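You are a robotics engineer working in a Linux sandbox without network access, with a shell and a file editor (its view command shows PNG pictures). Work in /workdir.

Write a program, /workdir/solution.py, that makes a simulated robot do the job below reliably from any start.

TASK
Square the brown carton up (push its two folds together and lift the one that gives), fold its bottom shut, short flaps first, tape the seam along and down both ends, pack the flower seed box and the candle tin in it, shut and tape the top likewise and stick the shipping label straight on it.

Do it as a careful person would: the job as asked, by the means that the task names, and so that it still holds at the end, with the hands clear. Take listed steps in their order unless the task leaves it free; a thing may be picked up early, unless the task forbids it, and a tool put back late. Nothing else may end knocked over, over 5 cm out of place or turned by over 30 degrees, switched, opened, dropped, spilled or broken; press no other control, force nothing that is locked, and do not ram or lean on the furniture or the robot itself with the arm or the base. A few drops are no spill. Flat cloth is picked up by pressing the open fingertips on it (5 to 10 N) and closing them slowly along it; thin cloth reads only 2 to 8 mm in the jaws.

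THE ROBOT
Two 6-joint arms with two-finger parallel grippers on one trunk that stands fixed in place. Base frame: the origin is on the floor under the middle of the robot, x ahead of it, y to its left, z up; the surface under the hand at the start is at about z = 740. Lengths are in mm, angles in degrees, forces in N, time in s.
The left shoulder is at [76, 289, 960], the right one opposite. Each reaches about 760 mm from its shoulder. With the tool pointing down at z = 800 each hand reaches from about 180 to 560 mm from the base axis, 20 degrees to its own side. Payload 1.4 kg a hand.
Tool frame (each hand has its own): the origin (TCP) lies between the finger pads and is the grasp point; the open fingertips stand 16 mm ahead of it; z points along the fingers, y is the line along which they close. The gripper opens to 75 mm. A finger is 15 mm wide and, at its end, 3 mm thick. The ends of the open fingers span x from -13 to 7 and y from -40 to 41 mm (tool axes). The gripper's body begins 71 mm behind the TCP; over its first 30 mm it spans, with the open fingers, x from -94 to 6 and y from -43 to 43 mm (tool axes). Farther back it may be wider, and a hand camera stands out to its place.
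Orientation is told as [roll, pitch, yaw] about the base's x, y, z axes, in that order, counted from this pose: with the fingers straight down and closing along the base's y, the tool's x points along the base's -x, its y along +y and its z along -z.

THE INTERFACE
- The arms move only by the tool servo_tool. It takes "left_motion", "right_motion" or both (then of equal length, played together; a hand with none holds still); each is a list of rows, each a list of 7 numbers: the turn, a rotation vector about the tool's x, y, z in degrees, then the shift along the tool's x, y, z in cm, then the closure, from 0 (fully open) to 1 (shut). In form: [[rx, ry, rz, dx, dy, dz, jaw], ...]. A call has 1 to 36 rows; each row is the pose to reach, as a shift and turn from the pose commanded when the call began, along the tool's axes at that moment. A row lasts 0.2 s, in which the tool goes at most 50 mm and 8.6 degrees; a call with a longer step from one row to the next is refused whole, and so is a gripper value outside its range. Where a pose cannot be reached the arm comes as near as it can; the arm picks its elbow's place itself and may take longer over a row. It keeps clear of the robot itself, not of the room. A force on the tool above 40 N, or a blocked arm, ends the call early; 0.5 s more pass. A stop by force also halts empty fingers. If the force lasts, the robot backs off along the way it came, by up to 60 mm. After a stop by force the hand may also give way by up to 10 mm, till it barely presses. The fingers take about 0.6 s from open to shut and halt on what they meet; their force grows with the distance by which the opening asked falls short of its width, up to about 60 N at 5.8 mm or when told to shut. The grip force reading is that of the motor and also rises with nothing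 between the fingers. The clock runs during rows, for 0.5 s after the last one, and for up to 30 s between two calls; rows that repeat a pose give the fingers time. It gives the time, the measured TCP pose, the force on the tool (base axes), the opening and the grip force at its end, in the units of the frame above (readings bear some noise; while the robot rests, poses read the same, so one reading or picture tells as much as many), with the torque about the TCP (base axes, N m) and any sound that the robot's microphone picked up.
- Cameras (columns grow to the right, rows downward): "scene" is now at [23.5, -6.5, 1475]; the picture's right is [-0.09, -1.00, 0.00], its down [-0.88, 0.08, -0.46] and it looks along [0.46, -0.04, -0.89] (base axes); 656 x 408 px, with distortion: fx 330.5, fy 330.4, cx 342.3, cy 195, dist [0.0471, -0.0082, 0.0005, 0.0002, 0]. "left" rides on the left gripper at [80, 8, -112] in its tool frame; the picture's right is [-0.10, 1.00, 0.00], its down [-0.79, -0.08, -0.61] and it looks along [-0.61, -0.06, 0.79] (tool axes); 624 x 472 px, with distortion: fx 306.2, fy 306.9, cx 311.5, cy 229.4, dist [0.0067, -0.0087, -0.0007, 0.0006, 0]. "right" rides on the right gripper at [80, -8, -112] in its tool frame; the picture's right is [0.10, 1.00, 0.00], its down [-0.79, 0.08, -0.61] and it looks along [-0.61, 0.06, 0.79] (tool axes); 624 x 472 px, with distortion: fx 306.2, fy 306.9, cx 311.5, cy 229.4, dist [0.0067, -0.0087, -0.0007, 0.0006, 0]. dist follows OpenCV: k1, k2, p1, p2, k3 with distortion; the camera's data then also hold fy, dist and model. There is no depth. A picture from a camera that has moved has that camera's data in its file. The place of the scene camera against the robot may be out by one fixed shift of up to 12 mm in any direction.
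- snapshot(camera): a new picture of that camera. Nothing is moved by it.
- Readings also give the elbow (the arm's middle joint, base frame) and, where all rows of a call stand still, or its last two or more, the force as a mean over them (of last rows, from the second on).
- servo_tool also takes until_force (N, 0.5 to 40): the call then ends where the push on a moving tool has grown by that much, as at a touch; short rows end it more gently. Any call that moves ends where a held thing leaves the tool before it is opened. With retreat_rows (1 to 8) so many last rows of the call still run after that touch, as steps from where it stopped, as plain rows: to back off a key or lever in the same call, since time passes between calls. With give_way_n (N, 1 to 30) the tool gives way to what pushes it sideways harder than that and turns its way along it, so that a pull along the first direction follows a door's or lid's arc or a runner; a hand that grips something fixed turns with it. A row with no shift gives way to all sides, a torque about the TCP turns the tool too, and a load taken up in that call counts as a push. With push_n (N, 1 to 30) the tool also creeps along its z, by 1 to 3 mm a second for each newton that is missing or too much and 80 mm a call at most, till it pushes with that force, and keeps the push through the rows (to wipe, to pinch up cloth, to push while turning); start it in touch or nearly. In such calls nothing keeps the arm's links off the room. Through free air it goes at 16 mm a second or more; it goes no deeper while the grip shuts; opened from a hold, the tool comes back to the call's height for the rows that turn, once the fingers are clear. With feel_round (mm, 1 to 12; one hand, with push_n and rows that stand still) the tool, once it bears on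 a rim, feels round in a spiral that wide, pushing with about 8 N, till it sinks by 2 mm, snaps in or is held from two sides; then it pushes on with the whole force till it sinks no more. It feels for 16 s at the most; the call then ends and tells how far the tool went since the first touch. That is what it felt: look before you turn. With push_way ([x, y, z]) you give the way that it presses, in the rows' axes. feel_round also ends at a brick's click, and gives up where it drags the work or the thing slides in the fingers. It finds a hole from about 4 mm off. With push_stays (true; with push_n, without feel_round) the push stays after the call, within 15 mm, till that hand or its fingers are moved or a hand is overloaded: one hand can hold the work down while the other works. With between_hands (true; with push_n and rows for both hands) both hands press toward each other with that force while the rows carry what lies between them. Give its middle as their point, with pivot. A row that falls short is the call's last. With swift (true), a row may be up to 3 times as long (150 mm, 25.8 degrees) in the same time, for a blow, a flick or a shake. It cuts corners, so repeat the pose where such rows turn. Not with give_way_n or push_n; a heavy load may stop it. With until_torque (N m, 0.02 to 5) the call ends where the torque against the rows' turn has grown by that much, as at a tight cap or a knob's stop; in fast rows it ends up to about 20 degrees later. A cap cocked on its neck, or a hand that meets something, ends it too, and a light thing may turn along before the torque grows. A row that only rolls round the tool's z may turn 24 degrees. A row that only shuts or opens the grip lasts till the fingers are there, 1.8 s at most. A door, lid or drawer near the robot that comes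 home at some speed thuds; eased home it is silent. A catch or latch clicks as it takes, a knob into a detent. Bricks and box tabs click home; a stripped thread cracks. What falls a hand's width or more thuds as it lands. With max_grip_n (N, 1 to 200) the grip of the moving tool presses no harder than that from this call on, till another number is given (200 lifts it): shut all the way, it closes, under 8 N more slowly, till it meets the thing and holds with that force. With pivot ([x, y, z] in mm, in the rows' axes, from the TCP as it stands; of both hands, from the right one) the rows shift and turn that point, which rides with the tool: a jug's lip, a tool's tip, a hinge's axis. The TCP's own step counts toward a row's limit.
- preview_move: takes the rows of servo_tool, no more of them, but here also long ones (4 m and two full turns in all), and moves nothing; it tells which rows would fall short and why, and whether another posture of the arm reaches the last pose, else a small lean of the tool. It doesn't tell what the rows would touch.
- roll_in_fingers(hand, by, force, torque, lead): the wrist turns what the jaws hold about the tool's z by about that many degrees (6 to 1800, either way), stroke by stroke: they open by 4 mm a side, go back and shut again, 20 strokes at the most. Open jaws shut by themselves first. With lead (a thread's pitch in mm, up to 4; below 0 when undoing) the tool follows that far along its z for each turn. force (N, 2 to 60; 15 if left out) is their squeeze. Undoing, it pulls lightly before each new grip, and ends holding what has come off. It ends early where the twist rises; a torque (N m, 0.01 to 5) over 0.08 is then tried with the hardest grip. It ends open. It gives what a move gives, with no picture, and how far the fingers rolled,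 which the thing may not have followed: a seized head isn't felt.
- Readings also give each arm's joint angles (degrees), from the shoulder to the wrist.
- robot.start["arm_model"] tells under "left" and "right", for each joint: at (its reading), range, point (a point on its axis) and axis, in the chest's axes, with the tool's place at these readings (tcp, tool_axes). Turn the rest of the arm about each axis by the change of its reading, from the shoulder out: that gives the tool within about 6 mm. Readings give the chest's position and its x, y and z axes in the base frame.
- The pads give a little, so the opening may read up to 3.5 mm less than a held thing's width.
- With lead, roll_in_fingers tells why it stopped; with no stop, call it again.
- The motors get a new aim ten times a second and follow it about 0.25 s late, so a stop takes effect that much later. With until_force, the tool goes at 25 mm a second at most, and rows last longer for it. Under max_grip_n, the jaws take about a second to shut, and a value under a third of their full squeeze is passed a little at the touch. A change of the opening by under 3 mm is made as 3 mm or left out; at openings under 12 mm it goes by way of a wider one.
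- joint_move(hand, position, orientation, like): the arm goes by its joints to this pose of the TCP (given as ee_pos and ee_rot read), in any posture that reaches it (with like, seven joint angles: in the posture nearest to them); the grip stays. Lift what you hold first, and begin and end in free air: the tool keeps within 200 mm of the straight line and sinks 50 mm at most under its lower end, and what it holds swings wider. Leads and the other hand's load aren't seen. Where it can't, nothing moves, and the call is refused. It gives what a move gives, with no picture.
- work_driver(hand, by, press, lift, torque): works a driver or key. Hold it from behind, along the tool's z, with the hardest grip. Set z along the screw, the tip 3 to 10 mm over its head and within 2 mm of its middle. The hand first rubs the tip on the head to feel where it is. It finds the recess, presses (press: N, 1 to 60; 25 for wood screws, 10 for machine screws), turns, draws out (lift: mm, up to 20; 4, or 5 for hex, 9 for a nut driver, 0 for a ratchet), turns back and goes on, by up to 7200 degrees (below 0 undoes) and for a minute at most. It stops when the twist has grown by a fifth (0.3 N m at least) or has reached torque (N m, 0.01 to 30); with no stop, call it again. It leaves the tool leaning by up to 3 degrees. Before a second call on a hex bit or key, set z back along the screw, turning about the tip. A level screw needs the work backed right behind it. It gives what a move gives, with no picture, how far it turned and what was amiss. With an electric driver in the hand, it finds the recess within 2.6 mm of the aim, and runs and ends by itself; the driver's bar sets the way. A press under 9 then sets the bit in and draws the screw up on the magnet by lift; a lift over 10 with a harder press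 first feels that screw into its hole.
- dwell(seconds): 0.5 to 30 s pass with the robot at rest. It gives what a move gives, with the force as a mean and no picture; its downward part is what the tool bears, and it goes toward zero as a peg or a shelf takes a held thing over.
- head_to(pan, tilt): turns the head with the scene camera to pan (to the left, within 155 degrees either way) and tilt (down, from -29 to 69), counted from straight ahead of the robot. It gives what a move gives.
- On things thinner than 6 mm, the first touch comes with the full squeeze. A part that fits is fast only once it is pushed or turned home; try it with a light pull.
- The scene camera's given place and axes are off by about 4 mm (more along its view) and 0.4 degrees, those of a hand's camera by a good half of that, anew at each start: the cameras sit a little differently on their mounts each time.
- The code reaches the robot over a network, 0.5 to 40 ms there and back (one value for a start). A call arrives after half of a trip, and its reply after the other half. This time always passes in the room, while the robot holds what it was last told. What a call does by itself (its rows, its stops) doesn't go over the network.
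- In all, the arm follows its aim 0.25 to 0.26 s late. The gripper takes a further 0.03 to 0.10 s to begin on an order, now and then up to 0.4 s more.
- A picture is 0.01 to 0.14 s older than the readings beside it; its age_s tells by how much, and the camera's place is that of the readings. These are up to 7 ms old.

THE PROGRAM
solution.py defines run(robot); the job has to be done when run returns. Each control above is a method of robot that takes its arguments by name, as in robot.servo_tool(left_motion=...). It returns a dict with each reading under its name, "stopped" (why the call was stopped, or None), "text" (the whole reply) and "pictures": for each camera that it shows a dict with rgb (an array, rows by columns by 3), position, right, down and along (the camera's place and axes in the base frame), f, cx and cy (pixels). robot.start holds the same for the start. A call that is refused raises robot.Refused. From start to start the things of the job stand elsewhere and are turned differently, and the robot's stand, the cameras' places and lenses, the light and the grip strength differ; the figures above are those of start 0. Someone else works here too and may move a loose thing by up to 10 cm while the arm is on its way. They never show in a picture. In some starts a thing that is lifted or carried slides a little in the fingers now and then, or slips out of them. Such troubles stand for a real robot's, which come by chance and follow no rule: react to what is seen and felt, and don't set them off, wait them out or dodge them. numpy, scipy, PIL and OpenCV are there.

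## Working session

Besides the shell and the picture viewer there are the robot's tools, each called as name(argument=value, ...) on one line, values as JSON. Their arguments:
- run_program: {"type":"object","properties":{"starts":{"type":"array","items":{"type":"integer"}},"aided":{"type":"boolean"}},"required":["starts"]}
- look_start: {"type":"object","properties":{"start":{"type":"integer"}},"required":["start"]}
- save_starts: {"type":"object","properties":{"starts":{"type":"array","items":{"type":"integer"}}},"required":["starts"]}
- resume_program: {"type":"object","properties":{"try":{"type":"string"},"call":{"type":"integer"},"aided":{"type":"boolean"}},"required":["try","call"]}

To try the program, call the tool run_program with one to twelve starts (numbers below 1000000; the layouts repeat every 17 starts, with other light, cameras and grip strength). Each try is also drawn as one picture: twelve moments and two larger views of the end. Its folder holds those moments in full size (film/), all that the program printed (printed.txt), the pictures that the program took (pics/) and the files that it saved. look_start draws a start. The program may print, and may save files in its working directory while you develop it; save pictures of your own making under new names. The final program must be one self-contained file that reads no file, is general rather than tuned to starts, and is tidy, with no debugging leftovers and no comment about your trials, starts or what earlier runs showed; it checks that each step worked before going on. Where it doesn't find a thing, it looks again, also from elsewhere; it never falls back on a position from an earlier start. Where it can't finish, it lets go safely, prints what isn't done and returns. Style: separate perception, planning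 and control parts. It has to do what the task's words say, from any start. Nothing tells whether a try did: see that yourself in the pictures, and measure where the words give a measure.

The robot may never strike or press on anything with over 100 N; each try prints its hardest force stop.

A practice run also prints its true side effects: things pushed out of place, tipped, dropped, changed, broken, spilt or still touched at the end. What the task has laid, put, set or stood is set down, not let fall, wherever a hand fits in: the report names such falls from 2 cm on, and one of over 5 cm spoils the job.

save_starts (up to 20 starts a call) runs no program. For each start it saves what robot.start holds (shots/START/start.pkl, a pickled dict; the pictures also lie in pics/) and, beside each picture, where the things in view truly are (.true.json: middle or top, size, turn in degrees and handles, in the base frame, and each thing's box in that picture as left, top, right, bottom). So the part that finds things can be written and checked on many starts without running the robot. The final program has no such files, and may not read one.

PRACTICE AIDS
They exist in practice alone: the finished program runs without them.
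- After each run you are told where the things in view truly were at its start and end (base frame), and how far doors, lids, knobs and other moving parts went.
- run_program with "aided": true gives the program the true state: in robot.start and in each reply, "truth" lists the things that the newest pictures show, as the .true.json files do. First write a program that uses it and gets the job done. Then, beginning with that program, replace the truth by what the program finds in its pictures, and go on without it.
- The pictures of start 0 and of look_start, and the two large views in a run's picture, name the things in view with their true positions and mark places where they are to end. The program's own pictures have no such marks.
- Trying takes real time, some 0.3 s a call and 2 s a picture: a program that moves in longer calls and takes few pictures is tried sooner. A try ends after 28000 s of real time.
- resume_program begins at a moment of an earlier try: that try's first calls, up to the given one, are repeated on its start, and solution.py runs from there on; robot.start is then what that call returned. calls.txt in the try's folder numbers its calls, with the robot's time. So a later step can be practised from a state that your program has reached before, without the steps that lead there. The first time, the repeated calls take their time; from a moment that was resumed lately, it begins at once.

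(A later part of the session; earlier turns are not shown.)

```bash
cd /workdir && cat src/d_control.py
```

```text
# ========================================================================================= control

class OutOfReach(Trouble):
    """A move was not made because an arm would have fallen short."""


class Arm:
    """State of one arm: what was commanded, what is read, and the calibration between them."""
    FRICTION = vec(0.2, 0.6, 0.6, 0.35, 0.35, 0.4)
    STIFFNESS = np.radians(vec(80, 80, 80, 10, 10, 10))

    def __init__(self, name, start):
        self.name = name
        self.model = self.told = ArmModel(start['arm_model'][name], np.array(start['chest position']))
        self.offset, self.trim = np.zeros(6), np.zeros(6)
        self.carry()
        self.update(start)
        self.forget()
        self.gap, self.gripping = self.width, False

    def update(self, reply):
        self.reading = pose(reply[f'{self.name}_ee_pos'], from_rpy(reply[f'{self.name}_ee_rot']))
        self.width = float(reply[f'{self.name}_grip_width'])

    def calibrate(self, calibration):
        self.model, self.offset, _ = calibration.arm(self.name, calibration.x)
        self.goal = self.pose

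    def carry(self, balls=NOTHING, load=(0, 0, 0, 0), point=(0, 0, 14)):
        """Tells the shape and the weight (place, N) of what the tool holds, and the point with which it pushes."""
        self.carried, self.load, self.point = balls, vec(*load), vec(*point)

    def forget(self):
        self.command, self.goal, self.lead, self.push = self.reading, self.pose, np.zeros(6), np.zeros(3)

    def learn(self):
        """Takes what the joints lack of their goals into the trim."""
        error = self.model.ik(self.goal) - self.q
        self.trim = np.clip(self.trim + 0.8 * error, -2.5, 2.5)
        self.lead = np.clip(self.lead + 1.5 * error, -self.FRICTION, self.FRICTION)

    def needed_push(self, way, most):
        """The push, mainly along a way, that would bring the tool's point to its goal against a steady resistance."""
        J = self.model.jacobian(self.q, self.point)
        compliance = J.T @ (J / self.STIFFNESS[:, None]) / (1000 * math.radians(1))
        force = self.push + 0.8 * np.linalg.solve(compliance, self.lag)
        aside = force - force @ way * way
        along = self.push @ way + 0.8 * self.lag @ way / (way @ compliance @ way)
        return np.clip(along, 0, most) * way + aside * 3.5 / max(np.linalg.norm(aside), 3.5)

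    @property
    def lag(self):
        return apply(self.goal, self.point) - apply(self.pose, self.point)

    @property
    def q(self):
        return self.told.ik(self.reading) + self.offset

    @property
    def pose(self):
        return self.model.fk(self.q)

    def as_obstacle(self):
        return OtherArm(self.model, self.q, self.width, self.carried)

    def commands(self, path, push):
        """What to command so that the tool truly follows the path, against its friction and a growing push."""
        before, out = self.model.ik(self.goal), []
        for q, force in zip(self.model.ik(np.array(path)), np.linspace(self.push, push, len(path) + 1)[1:]):
            self.lead = np.clip(self.lead + 3 * (q - before), -self.FRICTION, self.FRICTION)
            before = q
            torques = self.model.torques(q, force, self.point) + self.model.torques(q, self.load[3] * Z, self.load[:3])
            out.append(q - self.offset + self.lead + self.trim + torques / self.STIFFNESS)
        self.goal, self.push = path[-1], np.array(push, float)
        return list(self.told.fk(np.clip(out, self.told.lo + 1, self.told.hi - 1)))


class Rig:
    """Moves both arms along paths of true poses, and takes pictures."""

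    def __init__(self, robot):
        self.robot = robot
        self.arm = {hand: Arm(hand, robot.start) for hand in HANDS}
        self.left, self.right = self.arm['left'], self.arm['right']
        self.calibration = Calibration({hand: arm.told for hand, arm in self.arm.items()})
        self.sounds = []

    def take(self, reply):
        self.sounds += str(reply.get('heard') or '').replace(',', ' ').split()
        for arm in self.arm.values():
            arm.update(reply)
        return reply

    def dwell(self, seconds):
        self.take(self.robot.dwell(seconds=seconds))

    def come_to_rest(self):
        for _ in range(5):
            before = [arm.reading for arm in self.arm.values()]
            self.dwell(0.5)
            if all(apart(T, arm.reading) < 0.8 for T, arm in zip(before, self.arm.values())):
                break

    def held_up(self, hand, by):
        """Tells whether a hand stays that far from its goal, also when it has stopped swinging."""
        if np.linalg.norm(self.arm[hand].lag) > by:
            self.come_to_rest()
        return np.linalg.norm(self.arm[hand].lag) > by

    def look(self, camera='scene', with_loads=False):
        """Takes a picture and blanks the arms in it, and what they carry unless that is to be seen."""
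        if camera in HANDS or with_loads:
            self.come_to_rest()
        picture = self.robot.snapshot(camera=camera)['pictures'][camera]
        view = View(picture, camera, self.arm[camera].reading if camera in HANDS else None)
        view.T = self.calibration.camera(view)
        for hand, arm in self.arm.items():
            view.hide(arm_solids(arm.model, arm.q, arm.width, NOTHING if with_loads else arm.carried, hand == camera))
        return view

    def send(self, commands, gaps, strict=False, **options):
        """Plays commanded poses. A strict move is left out if it would fall short."""
        before, rows = {hand: self.arm[hand].command for hand in commands}, []
        for i in range(len(next(iter(commands.values())))):
            parts = max(len(line(before[hand], path[i], 49, 8.4)) for hand, path in commands.items())
            rows += [{hand: (blend(before[hand], path[i], (k + 1) / parts), gaps[hand][i]) for hand, path in commands.items()}
                     for k in range(parts)]
            before = {hand: path[i] for hand, path in commands.items()}
        for first in range(0, len(rows), 36):
            chunk = rows[first:first + 36]
            motions = {f'{hand}_motion': [self.row(hand, *row[hand]) for row in chunk] for hand in commands}
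            short = 'fall short' in self.robot.preview_move(**motions)['text']
            if short and strict:
                for hand in commands:
                    self.arm[hand].goal = self.arm[hand].pose
                raise OutOfReach('an arm has no free way')
            for hand in commands:
                self.arm[hand].command, self.arm[hand].gap = chunk[-1][hand]
            stopped = str(self.take(self.robot.servo_tool(**motions, **options))['stopped'] or '')
            let_go = re.search(r'row (\d+) \((\w+) hand\): the held thing left', stopped)
            harmless = not stopped or let_go and not self.arm[let_go[2]].gripping
            if let_go:
                self.arm[let_go[2]].gripping = False
            if stopped or short:
                for hand in commands:
                    self.resync(hand, harmless)
            if not harmless:
                raise Trouble(stopped.split(';')[0])
            if stopped:
                rest = rows[first + int(let_go[1]) - 1:]
                return self.send(*[{hand: [row[hand][i] for row in rest] for hand in commands} for i in (0, 1)], **options)

    def row(self, hand, command, gap):
        step = inv(self.arm[hand].command) @ command
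        return [float(x) for x in (*logr(step[:3, :3]), *step[:3, 3] / 10, np.clip(1 - gap / OPENING, 0, 1))]

    def resync(self, hand, keep_goal):
        """Makes the commanded pose known again after a move that did not end as told."""
        arm = self.arm[hand]
        goal, push = arm.goal, arm.push
        arm.forget()
        try:
            self.take(self.robot.joint_move(hand=hand, position=arm.command[:3, 3].tolist(),
                                            orientation=to_rpy(arm.command[:3, :3]).tolist()))
        except self.robot.Refused:
            pass
        if keep_goal:
            arm.goal, arm.push = goal, push

    def play(self, paths, gaps=None, push=None, **options):
        """Follows one true pose a row with each hand."""
        n = max(len(path) for path in paths.values())
        commands, opening = {}, {}
        for hand, path in paths.items():
            arm = self.arm[hand]
            commands[hand] = arm.commands(list(path) + [path[-1]] * (n - len(path)), (push or {}).get(hand, arm.push))
            opening[hand] = np.broadcast_to((gaps or {}).get(hand, arm.gap), n)
        self.send(commands, opening, **options)

    def move(self, goals, step=40.0, turn=7.0, rows=0, gaps=None, push=None):
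        """Straight lines to a pose, or through a list of poses, for each hand."""
        paths = {}
        for hand, stops in goals.items():
            before, paths[hand] = self.arm[hand].goal, []
            for T in stops if isinstance(stops, list) else [stops]:
                paths[hand] += line(before, T, step, turn, rows)
                before = T
        self.play(paths, gaps, push)

    def press(self, rows=3, **forces):
        """Changes the hands' pushes where they stand."""
        self.play({hand: [self.arm[hand].goal] * rows for hand in forces}, push=forces)

    def travel(self, hand, goal, obstacles, gap=None, gentle=False):
        """Goes to a pose through free air."""
        arm = self.arm[hand]
        gap = arm.gap if gap is None else gap
        balls = np.vstack([hand_balls(max(gap, arm.width)), arm.carried])
        obstacles = [*obstacles, *BODY, self.arm[OTHER[hand]].as_obstacle()]
        for margin in (25, 45, 70):
            way, miss = find_route(arm, arm.model.ik(arm.goal), arm.model.ik(goal), balls, obstacles, margin)
            if miss > margin:
                break
            try:
                rows = rows_along(arm.model, way, *((25, 5) if gentle else (40, 7)))
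                return self.play({hand: rows}, {hand: gap}, {hand: 0 * Z}, strict=True)
            except OutOfReach:
                pass
        raise OutOfReach(f'the {hand} arm has no free way')

    def settle(self, *hands, tries=3):
        """Trims the commands till the hands are at their goals; for free air only."""
        for _ in range(tries):
            off = {self.arm[hand]: (self.arm[hand].lag, self.arm[hand].trim) for hand in hands
                   if np.linalg.norm(self.arm[hand].lag) > 1.5}
            if not off:
                break
            for arm in off:
                arm.learn()
            self.play({arm.name: [arm.goal] for arm in off})
            for arm, (lag, trim) in off.items():
                if np.linalg.norm(lag) > 8 and arm.lag @ lag > 0.85 * lag @ lag:
                    arm.trim = trim
                    raise Trouble(f'the {arm.name} hand is held up by something')

    def creep(self, hand, path):
        """Follows a way in free air and trims the commands as it goes, so that the joints' friction does not turn round."""
        for goal in path[:-1]:
            self.play({hand: [goal] * 2})
            self.arm[hand].learn()
        self.play({hand: [path[-1]] * 2})

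    def insist(self, ways, most, balanced=dict):
        """Pushes harder along these ways till the hands are at their goals."""
        for _ in range(3):
            if max(np.linalg.norm(self.arm[hand].lag) for hand in ways) > 4:
                self.press(2, **balanced({hand: self.arm[hand].needed_push(way, most) for hand, way in ways.items()}))

    def jaws(self, hand, gap, rows=4, **options):
        self.arm[hand].gripping = False
        self.send({hand: [self.arm[hand].command] * rows}, {hand: [gap] * rows}, **options)

    def grip(self, hand, force):
        self.jaws(hand, 0, 7, max_grip_n=force)
        self.arm[hand].gripping = True
        return self.arm[hand].width
```

```bash
cd /workdir && cat src/b_perception.py
```

```text
# ====================================================================================== perception

LONG, SHORT, WALL, CARD = 223.0, 153.0, 101.0, 3.5
SHORT_HINGE, LONG_HINGE, SHORT_TIP, LONG_TIP = 47.0, 50.5, 124.0, 127.0
CLOSED_END = LONG_HINGE + CARD / 2
ROLLER = vec(141, -51, 28)
FEEDER_TOP = 75.0


def sample(image, px, outside=np.nan):
    """Bilinear values of a float image at pixel positions (..., 2)."""
    flat = np.asarray(px, np.float32).reshape(-1, 2)
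    grid = np.vstack([flat, np.zeros((-len(flat) % 1024, 2), np.float32)]).reshape(-1, 1024, 2)
    out = cv2.remap(image, grid[..., 0], grid[..., 1], cv2.INTER_LINEAR,
                    borderMode=cv2.BORDER_CONSTANT, borderValue=outside)
    return out.ravel()[:len(flat)].reshape(np.shape(px)[:-1])


class View:
    """A picture with its camera: projects points, casts rays and tells what its pixels look like."""

    def __init__(self, picture, name, tool=None):
        self.name, self.tool = name, tool
        self.rgb = np.ascontiguousarray(picture['rgb'], np.uint8)
        self.K = np.array([[picture['f'], 0, picture['cx']], [0, picture.get('fy', picture['f']), picture['cy']], [0, 0, 1.0]])
        self.dist = np.array(picture.get('dist', np.zeros(5)), float)
        U, _, Vt = np.linalg.svd(np.column_stack([picture['right'], picture['down'], picture['along']]))
        self.T = self.told = pose(picture['position'], U @ Vt)
        self.smooth = cv2.GaussianBlur(self.rgb.astype(np.float32), (0, 0), 0.7)
        r, g, _ = np.moveaxis(self.smooth, -1, 0)
        self.warm = (r - g) / (r + g + 10)
        self.hidden = np.zeros(self.warm.shape, np.uint8)

    @cached_property
    def tones(self):
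        """Redness, blueness and brightness on a log scale, counted from those of the green table."""
        r, g, b = np.moveaxis(np.log(self.smooth + 4), -1, 0)
        tones = np.stack([r - g, b - g, g])
        table = (np.abs(tones[0] + 0.25) < 0.1) & (np.abs(tones[1] + 0.12) < 0.08) & (g > 3.8)
        usual = np.median(tones[:, table], axis=1) if table.sum() > 3000 else vec(-0.24, -0.12, 4.7)
        return (tones - usual[:, None, None]).astype(np.float32)

    @cached_property
    def maps(self):
        """For each kind of surface, from -1 where a pixel is not of it to 1 where it is; 0 where the robot hides it."""
        red, blue, light = self.tones
        brown = 0.35 * red - 0.94 * blue
        tint = np.hypot(red, blue)
        neutral = 1.6 - np.hypot(red - 0.24, blue - 0.09) / 0.14
        paper = cv2.morphologyEx(light, cv2.MORPH_CLOSE, np.ones((5, 5) if self.name == 'scene' else (9, 9), np.uint8))
        shaded = np.where((light < -1.0) & (red > 0.2), 0.55, 0)
        shares = dict(card=np.maximum(np.minimum(red / 0.45, brown / 0.3), shaded), thing=tint / 0.23, table=1 - tint / 0.23,
                      green=np.minimum(-red / 0.12, -blue / 0.14), yellow=(-blue - 0.2) / 0.8,
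                      pale=np.minimum(paper / 0.55, neutral + 0.5), dark=np.minimum(-light / 0.55, neutral + 0.3))
        return {name: np.float32(np.clip(5 * share - 2.5, -1, 1) * (self.hidden == 0)) for name, share in shares.items()}

    def hide(self, solids):
        for solid in solids:
            ahead = solid[(solid - self.T[:3, 3]) @ self.T[:3, 2] > 20]
            if len(ahead) > 2:
                cv2.fillConvexPoly(self.hidden, cv2.convexHull(self.project(ahead).round().astype(np.int32)), 1)

    def project(self, points, T=None):
        T = self.T if T is None else T
        c = (np.asarray(points, float) - T[:3, 3]) @ T[:3, :3]
        z = np.maximum(c[..., 2], 1.0)
        x, y = c[..., 0] / z, c[..., 1] / z
        r2 = np.minimum(x * x + y * y, 4.0)
        k1, k2, p1, p2, k3 = self.dist
        g = 1 + r2 * (k1 + r2 * (k2 + r2 * k3))
        xd = x * g + 2 * p1 * x * y + p2 * (r2 + 2 * x * x)
        yd = y * g + p1 * (r2 + 2 * y * y) + 2 * p2 * x * y
        return np.stack([self.K[0, 0] * xd + self.K[0, 2], self.K[1, 1] * yd + self.K[1, 2]], -1)

    def on_level(self, px, height):
        """Where the rays of these pixels are at that height over the table."""
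        flat = cv2.undistortPoints(np.asarray(px, float).reshape(-1, 1, 2), self.K, self.dist).reshape(-1, 2)
        rays = np.c_[flat, np.ones(len(flat))] @ self.T[:3, :3].T
        return self.T[:3, 3] + rays * ((TABLE + height - self.T[2, 3]) / np.minimum(rays[:, 2], -1e-3))[:, None]

    def read(self, kind, points):
        return sample(self.maps[kind], self.project(points), 0)

    def blobs(self, kind, height, least):
        """Middles of the patches of one kind that are at least that wide, taken to lie at that height."""
        mask = cv2.morphologyEx((self.maps[kind] > 0).astype(np.uint8), cv2.MORPH_CLOSE, np.ones((5, 5), np.uint8))
        _, _, stats, centres = cv2.connectedComponentsWithStats(mask)
        places = self.on_level(centres, height)
        widths = np.sqrt(stats[:, cv2.CC_STAT_AREA]) * ((places - self.T[:3, 3]) @ self.T[:3, 2]) / self.K[0, 0]
        near = (np.abs(places[:, 0] - 500) < 350) & (np.abs(places[:, 1]) < 850)
        return places[1:][((widths > least) & near)[1:]]

    def normals(self, points, along, outward, T):
        """Pixel positions of edge points and the unit normals of their edges in the picture."""
        p = self.project(points, T)
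        t = self.project(points + along, T) - p
        n = np.c_[t[:, 1], -t[:, 0]] / (np.linalg.norm(t, axis=1)[:, None] + 1e-9)
        return p, n * np.sign(((self.project(points + outward, T) - p) * n).sum(1))[:, None]

    def card_edges(self, p, n, reach):
        """Where brown card meets the green table along each normal; and which were found."""
        s = np.arange(-reach - 2.5, reach + 2.6, 0.5)
        warm = np.nan_to_num(sample(self.warm, p[:, None] + n[:, None] * s[:, None]))
        fall = (warm[:, 4:-6] - warm[:, 6:-4]) * ((warm[:, :-10] > 0.04) & (warm[:, 10:] < -0.05))
        weight = np.maximum(fall, 0) * (np.abs(np.arange(fall.shape[1]) - fall.argmax(1)[:, None]) <= 3)
        off = (weight * s[5:-5]).sum(1) / np.maximum(weight.sum(1), 1e-9)
        return p + n * off[:, None], fall.max(1) > 0.02


# Shapes: each gives, for the kinds of surface that it shows, convex solids in a frame on the table.

def carton_solids(corner=90.0, upper=(0, 0, 0, 0), lower=(0, 0, 0, 0)):
    """Walls and flaps about the carton's middle, x along its long side; flaps from the +x wall on, to the left."""
    s, c = sincos(corner)
    along, across = LONG / 2 * X, SHORT / 2 * vec(c, s, 0)
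    posts = [along - across, along + across, across - along, -along - across]
    solids = []
    for i in range(4):
        a, b = posts[i], posts[(i + 1) % 4]
        way = unit(b - a)
        out = vec(way[1], -way[0], 0)
        hinge, tip = (LONG_HINGE, LONG_TIP) if i % 2 else (SHORT_HINGE, SHORT_TIP)
        solids.append(np.array([p + z * Z + t * out for p in (a, b) for z in (-hinge, hinge) for t in (-CARD / 2, CARD / 2)]))
        for sign, angle in ((1, upper[i]), (-1, lower[i])):
            sine, cosine = sincos(angle)
            reach, face = sign * cosine * Z - sine * out, sign * sine * Z + cosine * out
            solids.append(np.array([p + sign * hinge * Z + r * reach + t * face for p in (a + 3 * way, b - 3 * way)
                                    for r in (0, tip - hinge) for t in (-CARD / 2, CARD / 2)]))
    return solids


def flat_shape():
    return dict(card=[corners((-110, -126, 0), (260, 126, 10))])


def lying_shape(corner=90.0):
    """The open tube on a long wall; the frame lies under that wall's middle, x along the tube."""
    s, c = sincos(corner)
    middle = pose((0, -SHORT / 2 * c, (SHORT * s + CARD) / 2), np.column_stack([-Y, Z, -X]))
    return dict(card=[apply(middle, solid) for solid in carton_solids(corner)])


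def standing_shape(taped):
    """The carton with its tube upright, on open flaps or on its taped bottom; x along the seam."""
    def shape(corner=90.0, short=0.0, left=0.0, right=0.0):
        solids = carton_solids(corner, (short, left, short, right), (90,) * 4 if taped else (0,) * 4)
        return dict(card=[solid + (CLOSED_END if taped else LONG_TIP) * Z for solid in solids])
    return shape


def tumbled_shape():
    """The carton on an end wall, its open top toward -x; the frame lies under that wall's middle."""
    middle = pose((0, 0, (LONG + CARD) / 2), np.column_stack([Z, Y, -X]))
    return dict(card=[apply(middle, solid) for solid in carton_solids(90, (0,) * 4, (90,) * 4)])


def box_shape():
    return dict(thing=[corners((-42.5, -21, 0), (42.5, 21, 40))], green=[corners((-42.5, -21, 39), (42.5, 21, 40))])


def tin_shape():
    return dict(thing=[cylinder(0, 0, 27.5, 0, 42)], yellow=[cylinder(0, 0, 25, 41, 42)])


def spare_roll_shape():
    return dict(card=[cylinder(0, 0, 54.5, 0, 48)])


def gun_shape():
    """The tape gun on its side, x from the handle to the roller."""
    handle, roll = corners((-153, -27, 16), (-25, -6, 42)), cylinder(39, 8, 54.5, 5, 53)
    return dict(thing=[handle, roll, cylinder(*ROLLER[:2], 12, 2, 54)], card=[roll],
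                green=[handle, cylinder(39, 8, 33, 53, 54)])


def label_shape(height):
    return lambda: dict(pale=[corners((-57, -38, height), (57, 38, height))])


def feeder_shape():
    """The label on its feeder, in the label's frame; it overhangs toward -x."""
    return dict(pale=label_shape(FEEDER_TOP)()['pale'], thing=[corners((-33, -60, 0), (85, 60, FEEDER_TOP))],
                dark=[corners((-30, side * 41, FEEDER_TOP), (85, side * 60, FEEDER_TOP)) for side in (-1, 1)])


class Match:
    """Scores a shape against a part of a picture."""

    def __init__(self, view, shape, frame, margin):
        self.view = view
        layers = shape()
        points = apply(frame, np.vstack([solid for solids in layers.values() for solid in solids]))
        px = view.project(np.vstack([points + margin * d for d in (X, -X, Y, -Y)]))
        size = vec(*view.warm.shape[::-1])
        self.low = np.clip(px.min(0), 0, size - 8)
        span = np.clip(px.max(0), self.low + 7, size - 1) - self.low
        self.zoom = min(4.0, 420 / span.max())
        warp = np.c_[self.zoom * np.eye(2), -self.zoom * self.low]
        size = tuple(int(n) for n in span * self.zoom)
        self.maps = {kind: cv2.warpAffine(view.maps[kind], warp, size) for kind in layers}

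    def masks(self, layers, frame):
        for kind, solids in layers.items():
            mask = np.zeros(self.maps[kind].shape, np.uint8)
            px = (self.view.project(apply(frame, np.vstack(solids))) - self.low) * self.zoom * 16
            for outline in np.split(px.clip(-1e6, 1e6).astype(np.int32), np.cumsum([len(s) for s in solids[:-1]])):
                cv2.fillConvexPoly(mask, cv2.convexHull(outline), 1, shift=4)
            yield self.maps[kind], mask

    def score(self, layers, frame):
        return sum(cv2.mean(image, mask)[0] * cv2.countNonZero(mask) for image, mask in self.masks(layers, frame))

    def share_seen(self, layers, frame):
        image, mask = next(self.masks(layers, frame))
        return np.count_nonzero(image[mask > 0]) / max(cv2.countNonZero(mask), 1)

    def quality(self, layers, frame):
        """Near 1 where the shape's first layer is filled and the picture shows no more of that kind round it."""
        inside, rims = [], []
        for image, mask in self.masks(layers, frame):
            rim = cv2.dilate(mask, np.ones((15, 15), np.uint8)) - cv2.dilate(mask, np.ones((5, 5), np.uint8))
            seen = (image != 0).astype(np.uint8)
            enough = cv2.countNonZero(mask & seen) > 0.3 * max(cv2.countNonZero(mask), 50)
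            inside.append(cv2.mean(image, mask & seen)[0] if enough else -1)
            rims.append(cv2.mean(image, rim & seen)[0])
        return 0.5 * inside[0] + 0.2 * np.mean(inside) - 0.3 * rims[0]


class Seen:
    """A shape as it was found: its frame, its other parameters, how well it fits and how many pixels it explains."""

    def __init__(self, frame, extra, quality, pixels=0.0):
        self.frame, self.extra, self.quality, self.pixels = frame, extra, quality, pixels


def refine(view, shape, frame, extra=(), spread=(), margin=40.0):
    """Fits a shape's place on the table, and its other parameters, from a guess nearby."""
    start, scale = np.r_[0.0, 0.0, 0.0, extra], np.r_[8.0, 8.0, 5.0, spread]
    match = Match(view, lambda: shape(*extra), frame, margin)
    fixed = shape(*extra)
    weight = 0.001 * max(match.score(fixed, frame), 1.0)

    def state(y):
        x = start + y * scale
        return shape(*x[3:]) if len(extra) else fixed, frame @ pose((x[0], x[1], 0), rz(x[2]))

    y = np.zeros(len(start))
    for width in (1.5, -0.5):
        y = minimize(lambda y: weight * (y[3:] @ y[3:]) - match.score(*state(y)), y, method='Nelder-Mead',
                     options=dict(initial_simplex=y + np.vstack([0 * y, width * np.eye(len(y))]),
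                                  xatol=0.03, fatol=np.inf, maxfev=60 * len(y))).x
    return Seen(state(y)[1], (start + y * scale)[3:], match.quality(*state(y)), match.score(*state(y)) / match.zoom ** 2)


def probes(solids):
    """Points spread through convex solids."""
    points = []
    for solid in solids:
        outer = solid[::len(solid) // 8]
        between = (outer + np.roll(outer, 3, 0)) / 2
        points += [solid.mean(0) + share * (p - solid.mean(0)) for p, share in ((outer, 0.85), (outer, 0.45), (between, 0.8))]
    return np.vstack(points)


def promise(view, layers, frames):
    """A quick score of a shape in each of many frames."""
    return sum(view.read(kind, probes(solids) @ frames[:, :3, :3].transpose(0, 2, 1) + frames[:, None, :3, 3]).mean(1)
               for kind, solids in layers.items())


def search(view, shape, frames):
    """The best fit of a shape, starting from the most promising of these frames."""
    layers, frames = shape(), np.array(frames).reshape(-1, 4, 4)
    if not len(frames):
        return Seen(None, (), -1.0)
    tries = []
    for i in np.argsort(-promise(view, layers, frames))[:400]:
        if len(tries) < 3 and all(apart(frames[i], frame, 60) > 35 for frame in tries):
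            tries.append(frames[i])
    best = max((refine(view, shape, frame) for frame in tries), key=lambda seen: seen.quality)
    return refine(view, shape, best.frame)


def around(places, reach, step, yaws):
    """Frames on the table in a grid round each place."""
    k = np.arange(-reach, reach + 1, step)
    turns = [on_table(0, 0, yaw) for yaw in yaws]
    return [shift(p[0] + x, p[1] + y, 0) @ turn for p in places for x in k for y in k for turn in turns]


def find_carton(view, shape, near, yaws, extra, spread):
    """The opened carton near a frame; its outlines at different yaws are alike, so several are fitted."""
    layers = shape(*extra)
    match = Match(view, lambda: layers, near, 200)
    tries = []
    for yaw in yaws:
        frames = np.array(around([near[:3, 3]], 156, 12, [yaw]))
        tries.append(max(frames[np.argsort(-promise(view, layers, frames))[:15]], key=lambda frame: match.score(layers, frame)))
    tries = sorted(tries, key=lambda frame: -match.score(layers, frame))[:3]
    fits = [refine(view, shape, refine(view, lambda: layers, frame).frame, extra, spread) for frame in tries]
    best = max(fits, key=lambda seen: seen.pixels)
    return refine(view, shape, best.frame, best.extra, spread)


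def find_box(view):
    return search(view, box_shape, around(view.blobs('green', 40, 30), 8, 8, range(0, 180, 15)))


def find_tin(view):
    return search(view, tin_shape, around(view.blobs('yellow', 36, 22), 8, 8, [0]))


def find_gun(view):
    cores = around(view.blobs('green', 54, 35), 6, 6, range(-90, 91, 6))
    return search(view, gun_shape, [frame @ shift(-39, -8, 0) for frame in cores])


def find_spare_roll(view):
    return search(view, spare_roll_shape, around([p for p in view.blobs('card', 24, 30) if p[0] < 600 and p[1] > 150], 30, 10, [0]))


def find_feeder(view):
    return search(view, feeder_shape, around(view.blobs('dark', 60, 40), 60, 10, range(-60, 61, 12)))


def find_label(view, feeder):
    """The feeder's frame as a hand's camera sees it from near by; the label's size tells its height."""
    def shape(rise):
        return label_shape(FEEDER_TOP + rise)()

    seen = Seen(feeder, (0,), 0)
    for _ in range(2):
        seen = refine(view, shape, seen.frame, seen.extra, (8,))
    return shift(0, 0, seen.extra[0]) @ seen.frame if seen.quality > 0.6 and abs(seen.extra[0]) < 20 else feeder


def find_roller(view, empty, gun):
    """How far the upright gun's roller is from where that frame puts it, or None; empty is the same view without it."""
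    view.hidden |= (cv2.dilate(empty.maps['card'], np.ones((3, 3))) > 0) & (np.abs(view.tones - empty.tones).max(0) < 0.22)
    roller = apply(gun, ROLLER)
    sight = pose(roller, aim(roller - view.T[:3, 3], gun[:3, 2]))
    tape = [np.vstack([cylinder(*ROLLER[:2], 12, 5, 53), cylinder(115, -15, 1, 5, 53)]), gun_shape()['card'][0]]
    layers = dict(card=[apply(inv(sight) @ gun, solid) for solid in tape])
    match = Match(view, lambda: layers, sight, 50)
    frames = [sight @ shift(x, y, 0) for x in range(-40, 41, 5) for y in range(-25, 26, 5)]
    seen = refine(view, lambda: layers, max(frames, key=lambda frame: match.score(layers, frame)))
    return seen.frame[:3, 3] - roller if seen.quality > 0.3 else None


def find_poster(view):
    """The leaning poster, by where its paper meets the table; the frame lies under the middle of its foot."""
    red, blue, light = view.tones
    paper = np.float32((np.hypot(red - 0.22, blue - 0.08) < 0.13) & (light > -0.15) & (view.hidden == 0))
    foot = np.array(list(product((8, -8), range(-200, 201, 20), (0,))), float)
    beside = np.array(list(product((8, 20), (-235, -220, 220, 235), (0,))), float)
    places = np.array(list(product(range(520, 881, 5), range(-550, 101, 15), (0,))), float)
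    best = Seen(None, (), -1.0)
    for yaw in range(-20, 21, 2):
        on = sample(paper, view.project(places[:, None] + apply(on_table(0, 0, yaw), np.vstack([foot, beside]))), 0)
        quality = on[:, :21].mean(1) - on[:, 21:42].mean(1) - 0.4 * on[:, 42:].mean(1)
        if quality.max() > best.quality:
            best = Seen(on_table(*places[quality.argmax(), :2], yaw), (), quality.max())
    return best


def find_left_edge(view):
    """How far to the left the table is seen to reach."""
    xs, ys = np.arange(300, 900, 5.0), np.arange(200, 600, 4.0)
    bare = view.read('table', np.stack(np.broadcast_arrays(xs[:, None], ys[None], TABLE), -1)) > 0.2
    return np.percentile((ndimage.binary_opening(bare, np.ones((3, 3))) * ys).max(1), 80)


def tape_length(view, carton, top):
    """How far the tape is seen to run from the far end of the seam, along it and on down the near wall."""
    red, blue, _ = view.tones
    way = np.arange(8.0, LONG + 70, 4)
    middle = np.c_[np.maximum(LONG / 2 - way, -LONG / 2 - 2), 0 * way, top - np.maximum(way - LONG, 0)]
    on, off = (sample(0.35 * red - 0.94 * blue, view.project(apply(carton, middle[:, None] + np.outer(ys, Y))))
               for ys in ((-10, -6, 6, 10), (-52, -44, 44, 52)))
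    bare = ndimage.binary_opening(~(np.median(on, 1) > np.median(off, 1) + 0.06), np.ones(4))
    return way[np.argmax(np.r_[bare[:-1], True])] - 2


class TableMap:
    """How far each place on the table is from its edge and from anything that stands on it or overhangs it."""
    CELL, LOW = 5.0, vec(100, -900)

    def __init__(self, view, ignored, overhang):
        xs, ys = np.arange(self.LOW[0], 950, self.CELL), np.arange(self.LOW[1], 700, self.CELL)
        grid = np.stack(np.broadcast_arrays(xs[:, None], ys[None], TABLE), -1)
        bare = cv2.blur(view.read('table', grid), (3, 3)) > 0
        cover = np.zeros(view.warm.shape, np.uint8)
        for solid in ignored:
            cv2.fillConvexPoly(cover, cv2.convexHull(view.project(solid).round().astype(np.int32)), 1)
        cover = cv2.dilate(cover, np.ones((9, 9), np.uint8)).astype(np.float32)
        top = cv2.convexHull(cv2.findNonZero(ndimage.binary_opening(bare, iterations=3).astype(np.uint8)))
        within = cv2.fillConvexPoly(np.zeros(bare.shape, np.uint8), top, 1) > 0
        free = (bare | (sample(cover, view.project(grid), 0) > 0.5)) & within & (overhang.distance(grid + FEEDER_TOP * Z) > 3)
        self.free = ndimage.distance_transform_edt(free) * self.CELL
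        self.inside = ndimage.distance_transform_edt(within) * self.CELL

    def look_up(self, field, points):
        index = (np.asarray(points, float)[..., :2] - self.LOW) / self.CELL
        return ndimage.map_coordinates(field, np.moveaxis(index, -1, 0), order=1)

    def room(self, points):
        return self.look_up(self.free, points)

    def from_edge(self, points):
        return self.look_up(self.inside, points)


# The flat carton is the target by which the arms and the cameras are calibrated.

def flat_outline():
    """Edge points of the flat carton in its own frame: upper layer, lower layer, direction, outward."""
    left, right = -108.5, 258.5
    sides = [((left + 3, -SHORT_TIP, 7.5), (36, -SHORT_TIP, 11)), ((46, -LONG_TIP, 12.5), (right - 3, -LONG_TIP, 12.5)),
             ((right, 4 - LONG_TIP, 12.5), (right, -56, 12.5)), ((right + 4, -45, 12), (right + 4, 45, 12)),
             ((right, 56, 12.5), (right, LONG_TIP - 4, 12.5)), ((right - 3, LONG_TIP, 12.5), (46, LONG_TIP, 12.5)),
             ((36, SHORT_TIP, 11), (left + 3, SHORT_TIP, 7.5)), ((left, LONG_TIP - 4, 7), (left, 56, 7)),
             ((left - 3.5, 45, 7), (left - 3.5, -45, 7)), ((left, -56, 7), (left, 4 - LONG_TIP, 7))]
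    upper, along = [], []
    for a, b in sides:
        n = round(math.dist(a, b) / 10)
        upper += list(np.linspace(a, b, n))
        along += [unit(np.subtract(b, a))] * n
    upper, along = np.array(upper), np.array(along)
    lower = upper.copy()
    lower[:, 2] = 5 * np.clip((upper[:, 0] - 110) / 150, 0, 1)
    ends = np.abs(along[:, 0]) > 0.9
    lower[ends, 1] = np.sign(upper[ends, 1]) * np.where(upper[ends, 0] < 110, LONG_TIP, SHORT_TIP)
    return upper, lower, along, np.cross(along, Z)


FLAT = flat_outline()


def flat_edges(view, camera, carton, reach):
    upper, _, along, outward = FLAT
    R = carton[:3, :3]
    p, n = view.normals(apply(carton, upper), along @ R.T, outward @ R.T, camera)
    found, ok = view.card_edges(p, n, reach)
    return found[ok], n[ok], ok


def flat_misfit(view, camera, carton, edges):
    found, n, ok = edges
    return np.maximum(*[((view.project(apply(carton, layer[ok]), camera) - found) * n).sum(1) for layer in FLAT[:2]])


def find_flat_carton(view):
    """The flat carton: its frame lies under the lower long wall's middle, x toward the fold that lifts."""
    middles = around([(450, -180)], 300, 15, range(-150, -29, 6))
    seen = search(view, flat_shape, [frame @ shift(-75, 0, 0) for frame in middles])
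    x = place_of(facing(seen.frame @ shift(75, 0, 0), -90) @ shift(-75, 0, 0))
    for reach in (6, 3) if seen.quality > 0.5 else ():
        edges = flat_edges(view, view.T, on_table(*x), reach)
        if len(edges[0]) > 30:
            x = least_squares(lambda y: flat_misfit(view, view.T, on_table(*y), edges), x, loss='cauchy').x
    return Seen(on_table(*x), (), seen.quality, seen.pixels)


FINGERTIPS = np.array([(2.5, -38.6, 14), (2.5, 38.6, 14)])


def find_fingertips(views):
    """Pixel positions of the open fingertips, which stay put in a hand's pictures; None if they are not clear."""
    grey = np.max([view.smooth.mean(-1) for view in views], 0)
    k = np.arange(-16, 16.1, 0.25)
    tips = []
    for expected in views[0].project(apply(views[0].tool, FINGERTIPS), views[0].told):
        grid = np.stack(np.meshgrid(k, k), -1) + expected
        patch = sample(grey, grid)
        _, labels = cv2.connectedComponents((patch < np.percentile(patch, (3, 60)).mean()).astype(np.uint8))
        if not labels[-1].any():
            return None
        finger = grid[labels == np.bincount(labels[-1][labels[-1] > 0]).argmax()]
        tips.append(finger[:400].mean(0))
    return np.array(tips)


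class Sighting:
    """Where a camera is in the flat carton's frame, by the outline in one picture, and how sure that is."""

    def __init__(self, view, camera, carton, reaches, model):
        self.name, self.tool, self.told = view.name, view.tool, view.told
        six = np.zeros(6)
        for reach in reaches:
            edges = flat_edges(view, nudge(camera, six), carton, reach)
            fit = least_squares(lambda y: np.r_[flat_misfit(view, nudge(camera, y), carton, edges), y / [25, 25, 25, 5, 5, 5]],
                                six, loss='cauchy', f_scale=max(reach / 8, 0.7), max_nfev=12)
            six = fit.x
        self.pose = inv(carton) @ nudge(camera, six)
        self.clear = np.sum(np.abs(fit.fun[:-6]) < 1.5) > 25
        doubt = 0.8 * np.linalg.inv(fit.jac.T @ fit.jac + 1e-4 * np.eye(6))
        if model:
            cameras = model.fk(model.ik(view.tool) + np.vstack([np.zeros(6), 0.08 * np.eye(6)])) @ inv(view.tool) @ view.told
            play = np.array([difference(cameras[0], other) for other in cameras[1:]])
            doubt += play.T @ play
        self.weight = np.linalg.cholesky(np.linalg.inv(doubt)).T

    def misfit(self, camera, carton, gain):
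        place = self.pose[:3, 3] if self.name == 'scene' else 250 * Z + gain * (self.pose[:3, 3] - 250 * Z)
        return self.weight @ difference(carton @ pose(place, self.pose[:3, :3]), camera)


class Calibration:
    """Where the arms and the cameras truly are.

    For each arm: joint offsets, the tool's shift in its usual posture, the camera's shift and turn, and the
    tool's extra length. Then the head camera's shift and turn, and the share of the hands' moves that is read.
    """
    USUAL = np.array(2 * ([0] * 6 + [-2, 0, -2] + [0] * 6 + [-3.5]) + [0] * 6 + [0.984])
    SPREAD = np.array(2 * ([0.7, 0.6, 0.65, 2, 2, 3] + [2.2] * 3 + [2, 2, 4] + [0.25] * 3 + [2]) + [8, 8, 10] + [0.4] * 3 + [0.005])

    def __init__(self, models):
        self.models, self.x = models, self.USUAL
        self.postures = {hand: models[hand].ik(pose((310, 270 * SIDE[hand], 920), from_rpy((0, 0, 0)))) for hand in HANDS}
        self.places, self.batches, self.tips = np.zeros((0, 3)), [], {}

    def arm(self, hand, x):
        """An arm's true model, its joint offsets, and its camera's shift and turn."""
        part = x[16 * HANDS.index(hand):]
        told, q = self.models[hand], self.postures[hand]
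        move = part[6:9] + (told.fk(q) - told.fk(q + part[:6]))[:3, 3]
        return told.changed(move, part[15]), part[:6], part[9:15]

    def camera(self, view, x=None):
        x = self.x if x is None else x
        if view.name == 'scene':
            return nudge(view.told, x[32:38])
        model, offset, mount = self.arm(view.name, x)
        return nudge(model.fk(self.models[view.name].ik(view.tool) + offset) @ inv(view.tool) @ view.told, mount)

    def extended(self, views, carton):
        """A calibration that also takes in these pictures of the carton at one place; and the cameras of those that agree."""
        new = copy.copy(self)
        new.places, new.tips = np.vstack([self.places, place_of(carton)]), dict(self.tips)
        for hand in HANDS:
            own = [view for view in views if view.name == hand]
            tips = find_fingertips(own) if len(own) > 2 else None
            if tips is not None:
                new.tips[hand] = own[0], tips
        for reaches in (50, 30, 15, 8, 4), (8, 4):
            batch = [Sighting(view, new.camera(view), on_table(*new.places[-1]), reaches[-2:] if view.name == 'scene' else reaches,
                              self.models.get(view.name)) for view in views]
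            new.batches = [*self.batches, [sighting for sighting in batch if sighting.clear]]
            new.fit()
        misfits = new.misfits(new.x, new.places)[-len(new.batches[-1]):]
        return new, [sighting.name for sighting, r in zip(new.batches[-1], misfits) if r @ r < 40]

    def misfits(self, x, places):
        return np.reshape([sighting.misfit(self.camera(sighting, x), on_table(*place), x[38])
                           for batch, place in zip(self.batches, places) for sighting in batch], (-1, 6))

    def fit(self):
        def state(y):
            return self.USUAL + y[:39] * self.SPREAD, self.places + y[39:].reshape(-1, 3) * (40, 40, 6)

        def residual(y):
            x, places = state(y)
            r = self.misfits(x, places)
            size = (r * r).sum(1, keepdims=True) / 25 + 1e-9
            tips = [(view.project(apply(view.tool, FINGERTIPS), nudge(view.told, self.arm(hand, x)[2])) - px).ravel() / 0.8
                    for hand, (view, px) in self.tips.items()]
            return np.concatenate([(r * np.sqrt(np.log1p(size) / size)).ravel(), *tips, y])

        start = np.r_[(self.x - self.USUAL) / self.SPREAD, np.zeros(self.places.size)]
        self.x, self.places = state(least_squares(residual, start, max_nfev=20).x)
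```

```bash
cd /workdir && cat tmp/t.py; cat dev/ed.py; cat dev/mk.sh; cat dev/off.py
```

```text
exec(open('/workdir/dev/off.py').read())
cases=pickle.load(open('tmp/cases.pkl','rb'))
B=corners((-42.5, -21, 0), (42.5, 21, 40)); top=corners((-42.5, -21, 39), (42.5, 21, 40)); ends=[corners((x,-21,0),(x+.1,21,40)) for x in (-42.5,42.4)]
C=cylinder(0, 0, 27.5, 0, 42); lid=cylinder(0, 0, 24, 41, 42)
V=dict(box=[dict(thing=[B],green=[top]),dict(thing=[B],green=[top]+ends),dict(goods=[B],green=[top]+ends),dict(goods=[B])],tin=[dict(thing=[C],yellow=[lid]),dict(goods=[C],yellow=[lid]),dict(goods=[C],yellow=[lid,cylinder(0,0,27,2,31)]),dict(goods=[C])])
res=dict(box=[],tin=[]); ims=[]
for run,step,(name,t),v in cases:
    T=on_table(*t); m=v.maps; m['goods']=np.min([m['thing'],-m['dark'],np.maximum(-m['card'],m['yellow'])],0)
    rs=[refine(v,lambda:s,T) for s in V[name[-3:]]]; e=[apart(r.frame,T,0) for r in rs]
    if min(e)<17:
        res[name[-3:]].append(e)
        if max(e)>7: print(run,step,name,np.round(e),[round(r.quality,2) for r in rs]); ims.append(cv2.resize(np.vstack([draw(v,[(V[name[-3:]][0],T)]),np.dstack([np.uint8(127+127*m['goods'])]*3)]),None,fx=.3,fy=.3))
for k,r in res.items(): print(k,len(r),np.mean(r,0),np.max(r,0))
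cv2.imwrite('tmp/a.png',np.hstack(ims[::2][:6]+ims[-1:])[...,::-1])
def sub(f,a,b,n=1):
    s=open(f).read(); assert s.count(a)>=1,(f,a); assert n==0 or s.count(a)==n,(a,s.count(a)); open(f,'w').write(s.replace(a,b))
def between(f,a,b,new):
    s=open(f).read(); i=s.index(a); j=s.index(b,i+1); open(f,'w').write(s[:i]+new+s[j:])
A,B,C,D,E=['/workdir/src/'+x for x in ('a_geometry.py','b_perception.py','c_planning.py','d_control.py','e_job.py')]
W='/workdir/dev/wrap.py'
#!/bin/bash
# mk.sh last verbose_steps(comma list) [resume pkl] [extra.py] | mk.sh final
cd /workdir
if [ "$1" = final ]; then cat src/[a-e]_*.py > solution.py; else
(cat src/[a-e]_*.py; echo "LAST, VERBOSE, RESUME = $1, [$2], '/workdir/runs/$3'"; cat dev/wrap.py $4) > solution.py; fi
python3 -m py_compile solution.py; python3 -m pyflakes solution.py 2>/dev/null | head
import pickle, json, glob, sys, os, time
for f in sorted(glob.glob('/workdir/src/[a-e]_*.py')): exec(compile(open(f).read(), f, 'exec'))
exec(open('/workdir/dev/model.py').read())
np.set_printoptions(precision=1,suppress=True,linewidth=170)
M={h:ArmModel(MODEL[h],vec(0.1,0,960.1)) for h in HANDS}
_b=open('/workdir/dev/base.py').read(); exec(_b[_b.index('def loadpic'):])
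def draw(v,items,zoom=1,box=None):
    im=cv2.resize(v.rgb,None,fx=zoom,fy=zoom,interpolation=cv2.INTER_CUBIC)
    for layers,frame in items:
        for kind,solids in layers.items():
            m=np.zeros(im.shape[:2],np.uint8)
            for s in solids: cv2.fillConvexPoly(m,cv2.convexHull((((v.project(apply(frame,s))+.5)*zoom-.5)*16).astype(np.int32)),1,shift=4)
            im[(m-cv2.erode(m,np.ones((3,3),np.uint8),borderValue=1))>0]=dict(card=(255,0,0),thing=(0,0,255),green=(255,255,0)).get(kind,(255,0,255))
    if box is not None: im=im[int(box[1]*zoom):int(box[3]*zoom),int(box[0]*zoom):int(box[2]*zoom)]
    return im.copy()
def crop(v,layers,frame,size=330,pad=12):
    p=v.project(apply(frame,np.vstack([s for ss in layers.values() for s in ss]))); c=(p.min(0)+p.max(0))/2; r=np.ptp(p,axis=0).max()/2+pad
    lo=np.maximum(c-r,0); return draw(v,[(layers,frame)],size/2/r,(*lo,*(lo+2*r)))
class _Un(pickle.Unpickler):
    def persistent_load(s, n): return None if n in ('robot', 'None') else globals()[n]
def loadjob(f): return _Un(open('/workdir/runs/' + f, 'rb')).load()[2]
def sceneview(job, f):
    v = View(loadpic('/workdir/runs/' + f), 'scene'); v.T = job.rig.calibration.camera(v); return v
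def calviews(run):
    """batches of (views, true flat carton frame) of a run"""
    import re
    job = loadjob(run + '/state0.pkl'); d = f'/workdir/runs/{run}/pics/'
    mount = {h: inv(job.rig.arm[h].reading) @ View(loadpic(d + f'000_{h}.png'), h).told for h in HANDS}
    fs = sorted(glob.glob(d + '*.png'), key=lambda f: int(os.path.basename(f).split('_')[0]))[3:]
    kinds = ''.join(os.path.basename(f).split('_')[1][0] for f in fs); out = []
    truths = []
    for l in open(f'/workdir/runs/{run}/log.txt'):
        m = re.search(r'c\[(-?\d+), (-?\d+), \d+\] y(-?\d+)', l)
        if m: last = [float(x) for x in m.groups()]
        if ' add ' in l: truths.append(last)
    for m, t in zip(re.finditer('l{3,}r{3,}s', kinds), truths):
        vs = []
        for f in fs[m.start():m.end()]:
            n = os.path.basename(f)[:-4].split('_')[1]; v = View(loadpic(f), n)
            if n != 'scene': v.tool = v.told @ inv(mount[n])
            vs.append(v)
        out.append((vs[-1:] + vs[:-1], on_table(*t)))
    return job, out
def picat(run, call):
    """file of the last picture taken up to that call"""
    n = sum(1 for l in open(f'/workdir/runs/{run}/calls.txt') if l.split()[0].isdigit() and int(l.split()[0]) <= call and 'snapshot' in l)
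    fs = sorted(glob.glob(f'/workdir/runs/{run}/pics/*.png'), key=lambda f: int(os.path.basename(f).split('_')[0]))
    total = sum('snapshot' in l for l in open(f'/workdir/runs/{run}/calls.txt'))
    return fs[len(fs) - 1 - (total - n)][len('/workdir/runs/'):]
def handview(job, run, call):
    f = picat(run, call); n = os.path.basename(f)[:-4].split('_')[1]; v = View(loadpic('/workdir/runs/' + f), n)
    if n != 'scene':
        j0 = loadjob(run + '/state0.pkl')
        v.tool = v.told @ inv(inv(j0.rig.arm[n].reading) @ View(loadpic(f'/workdir/runs/{run}/pics/000_{n}.png'), n).told)
    v.T = job.rig.calibration.camera(v); return v
```

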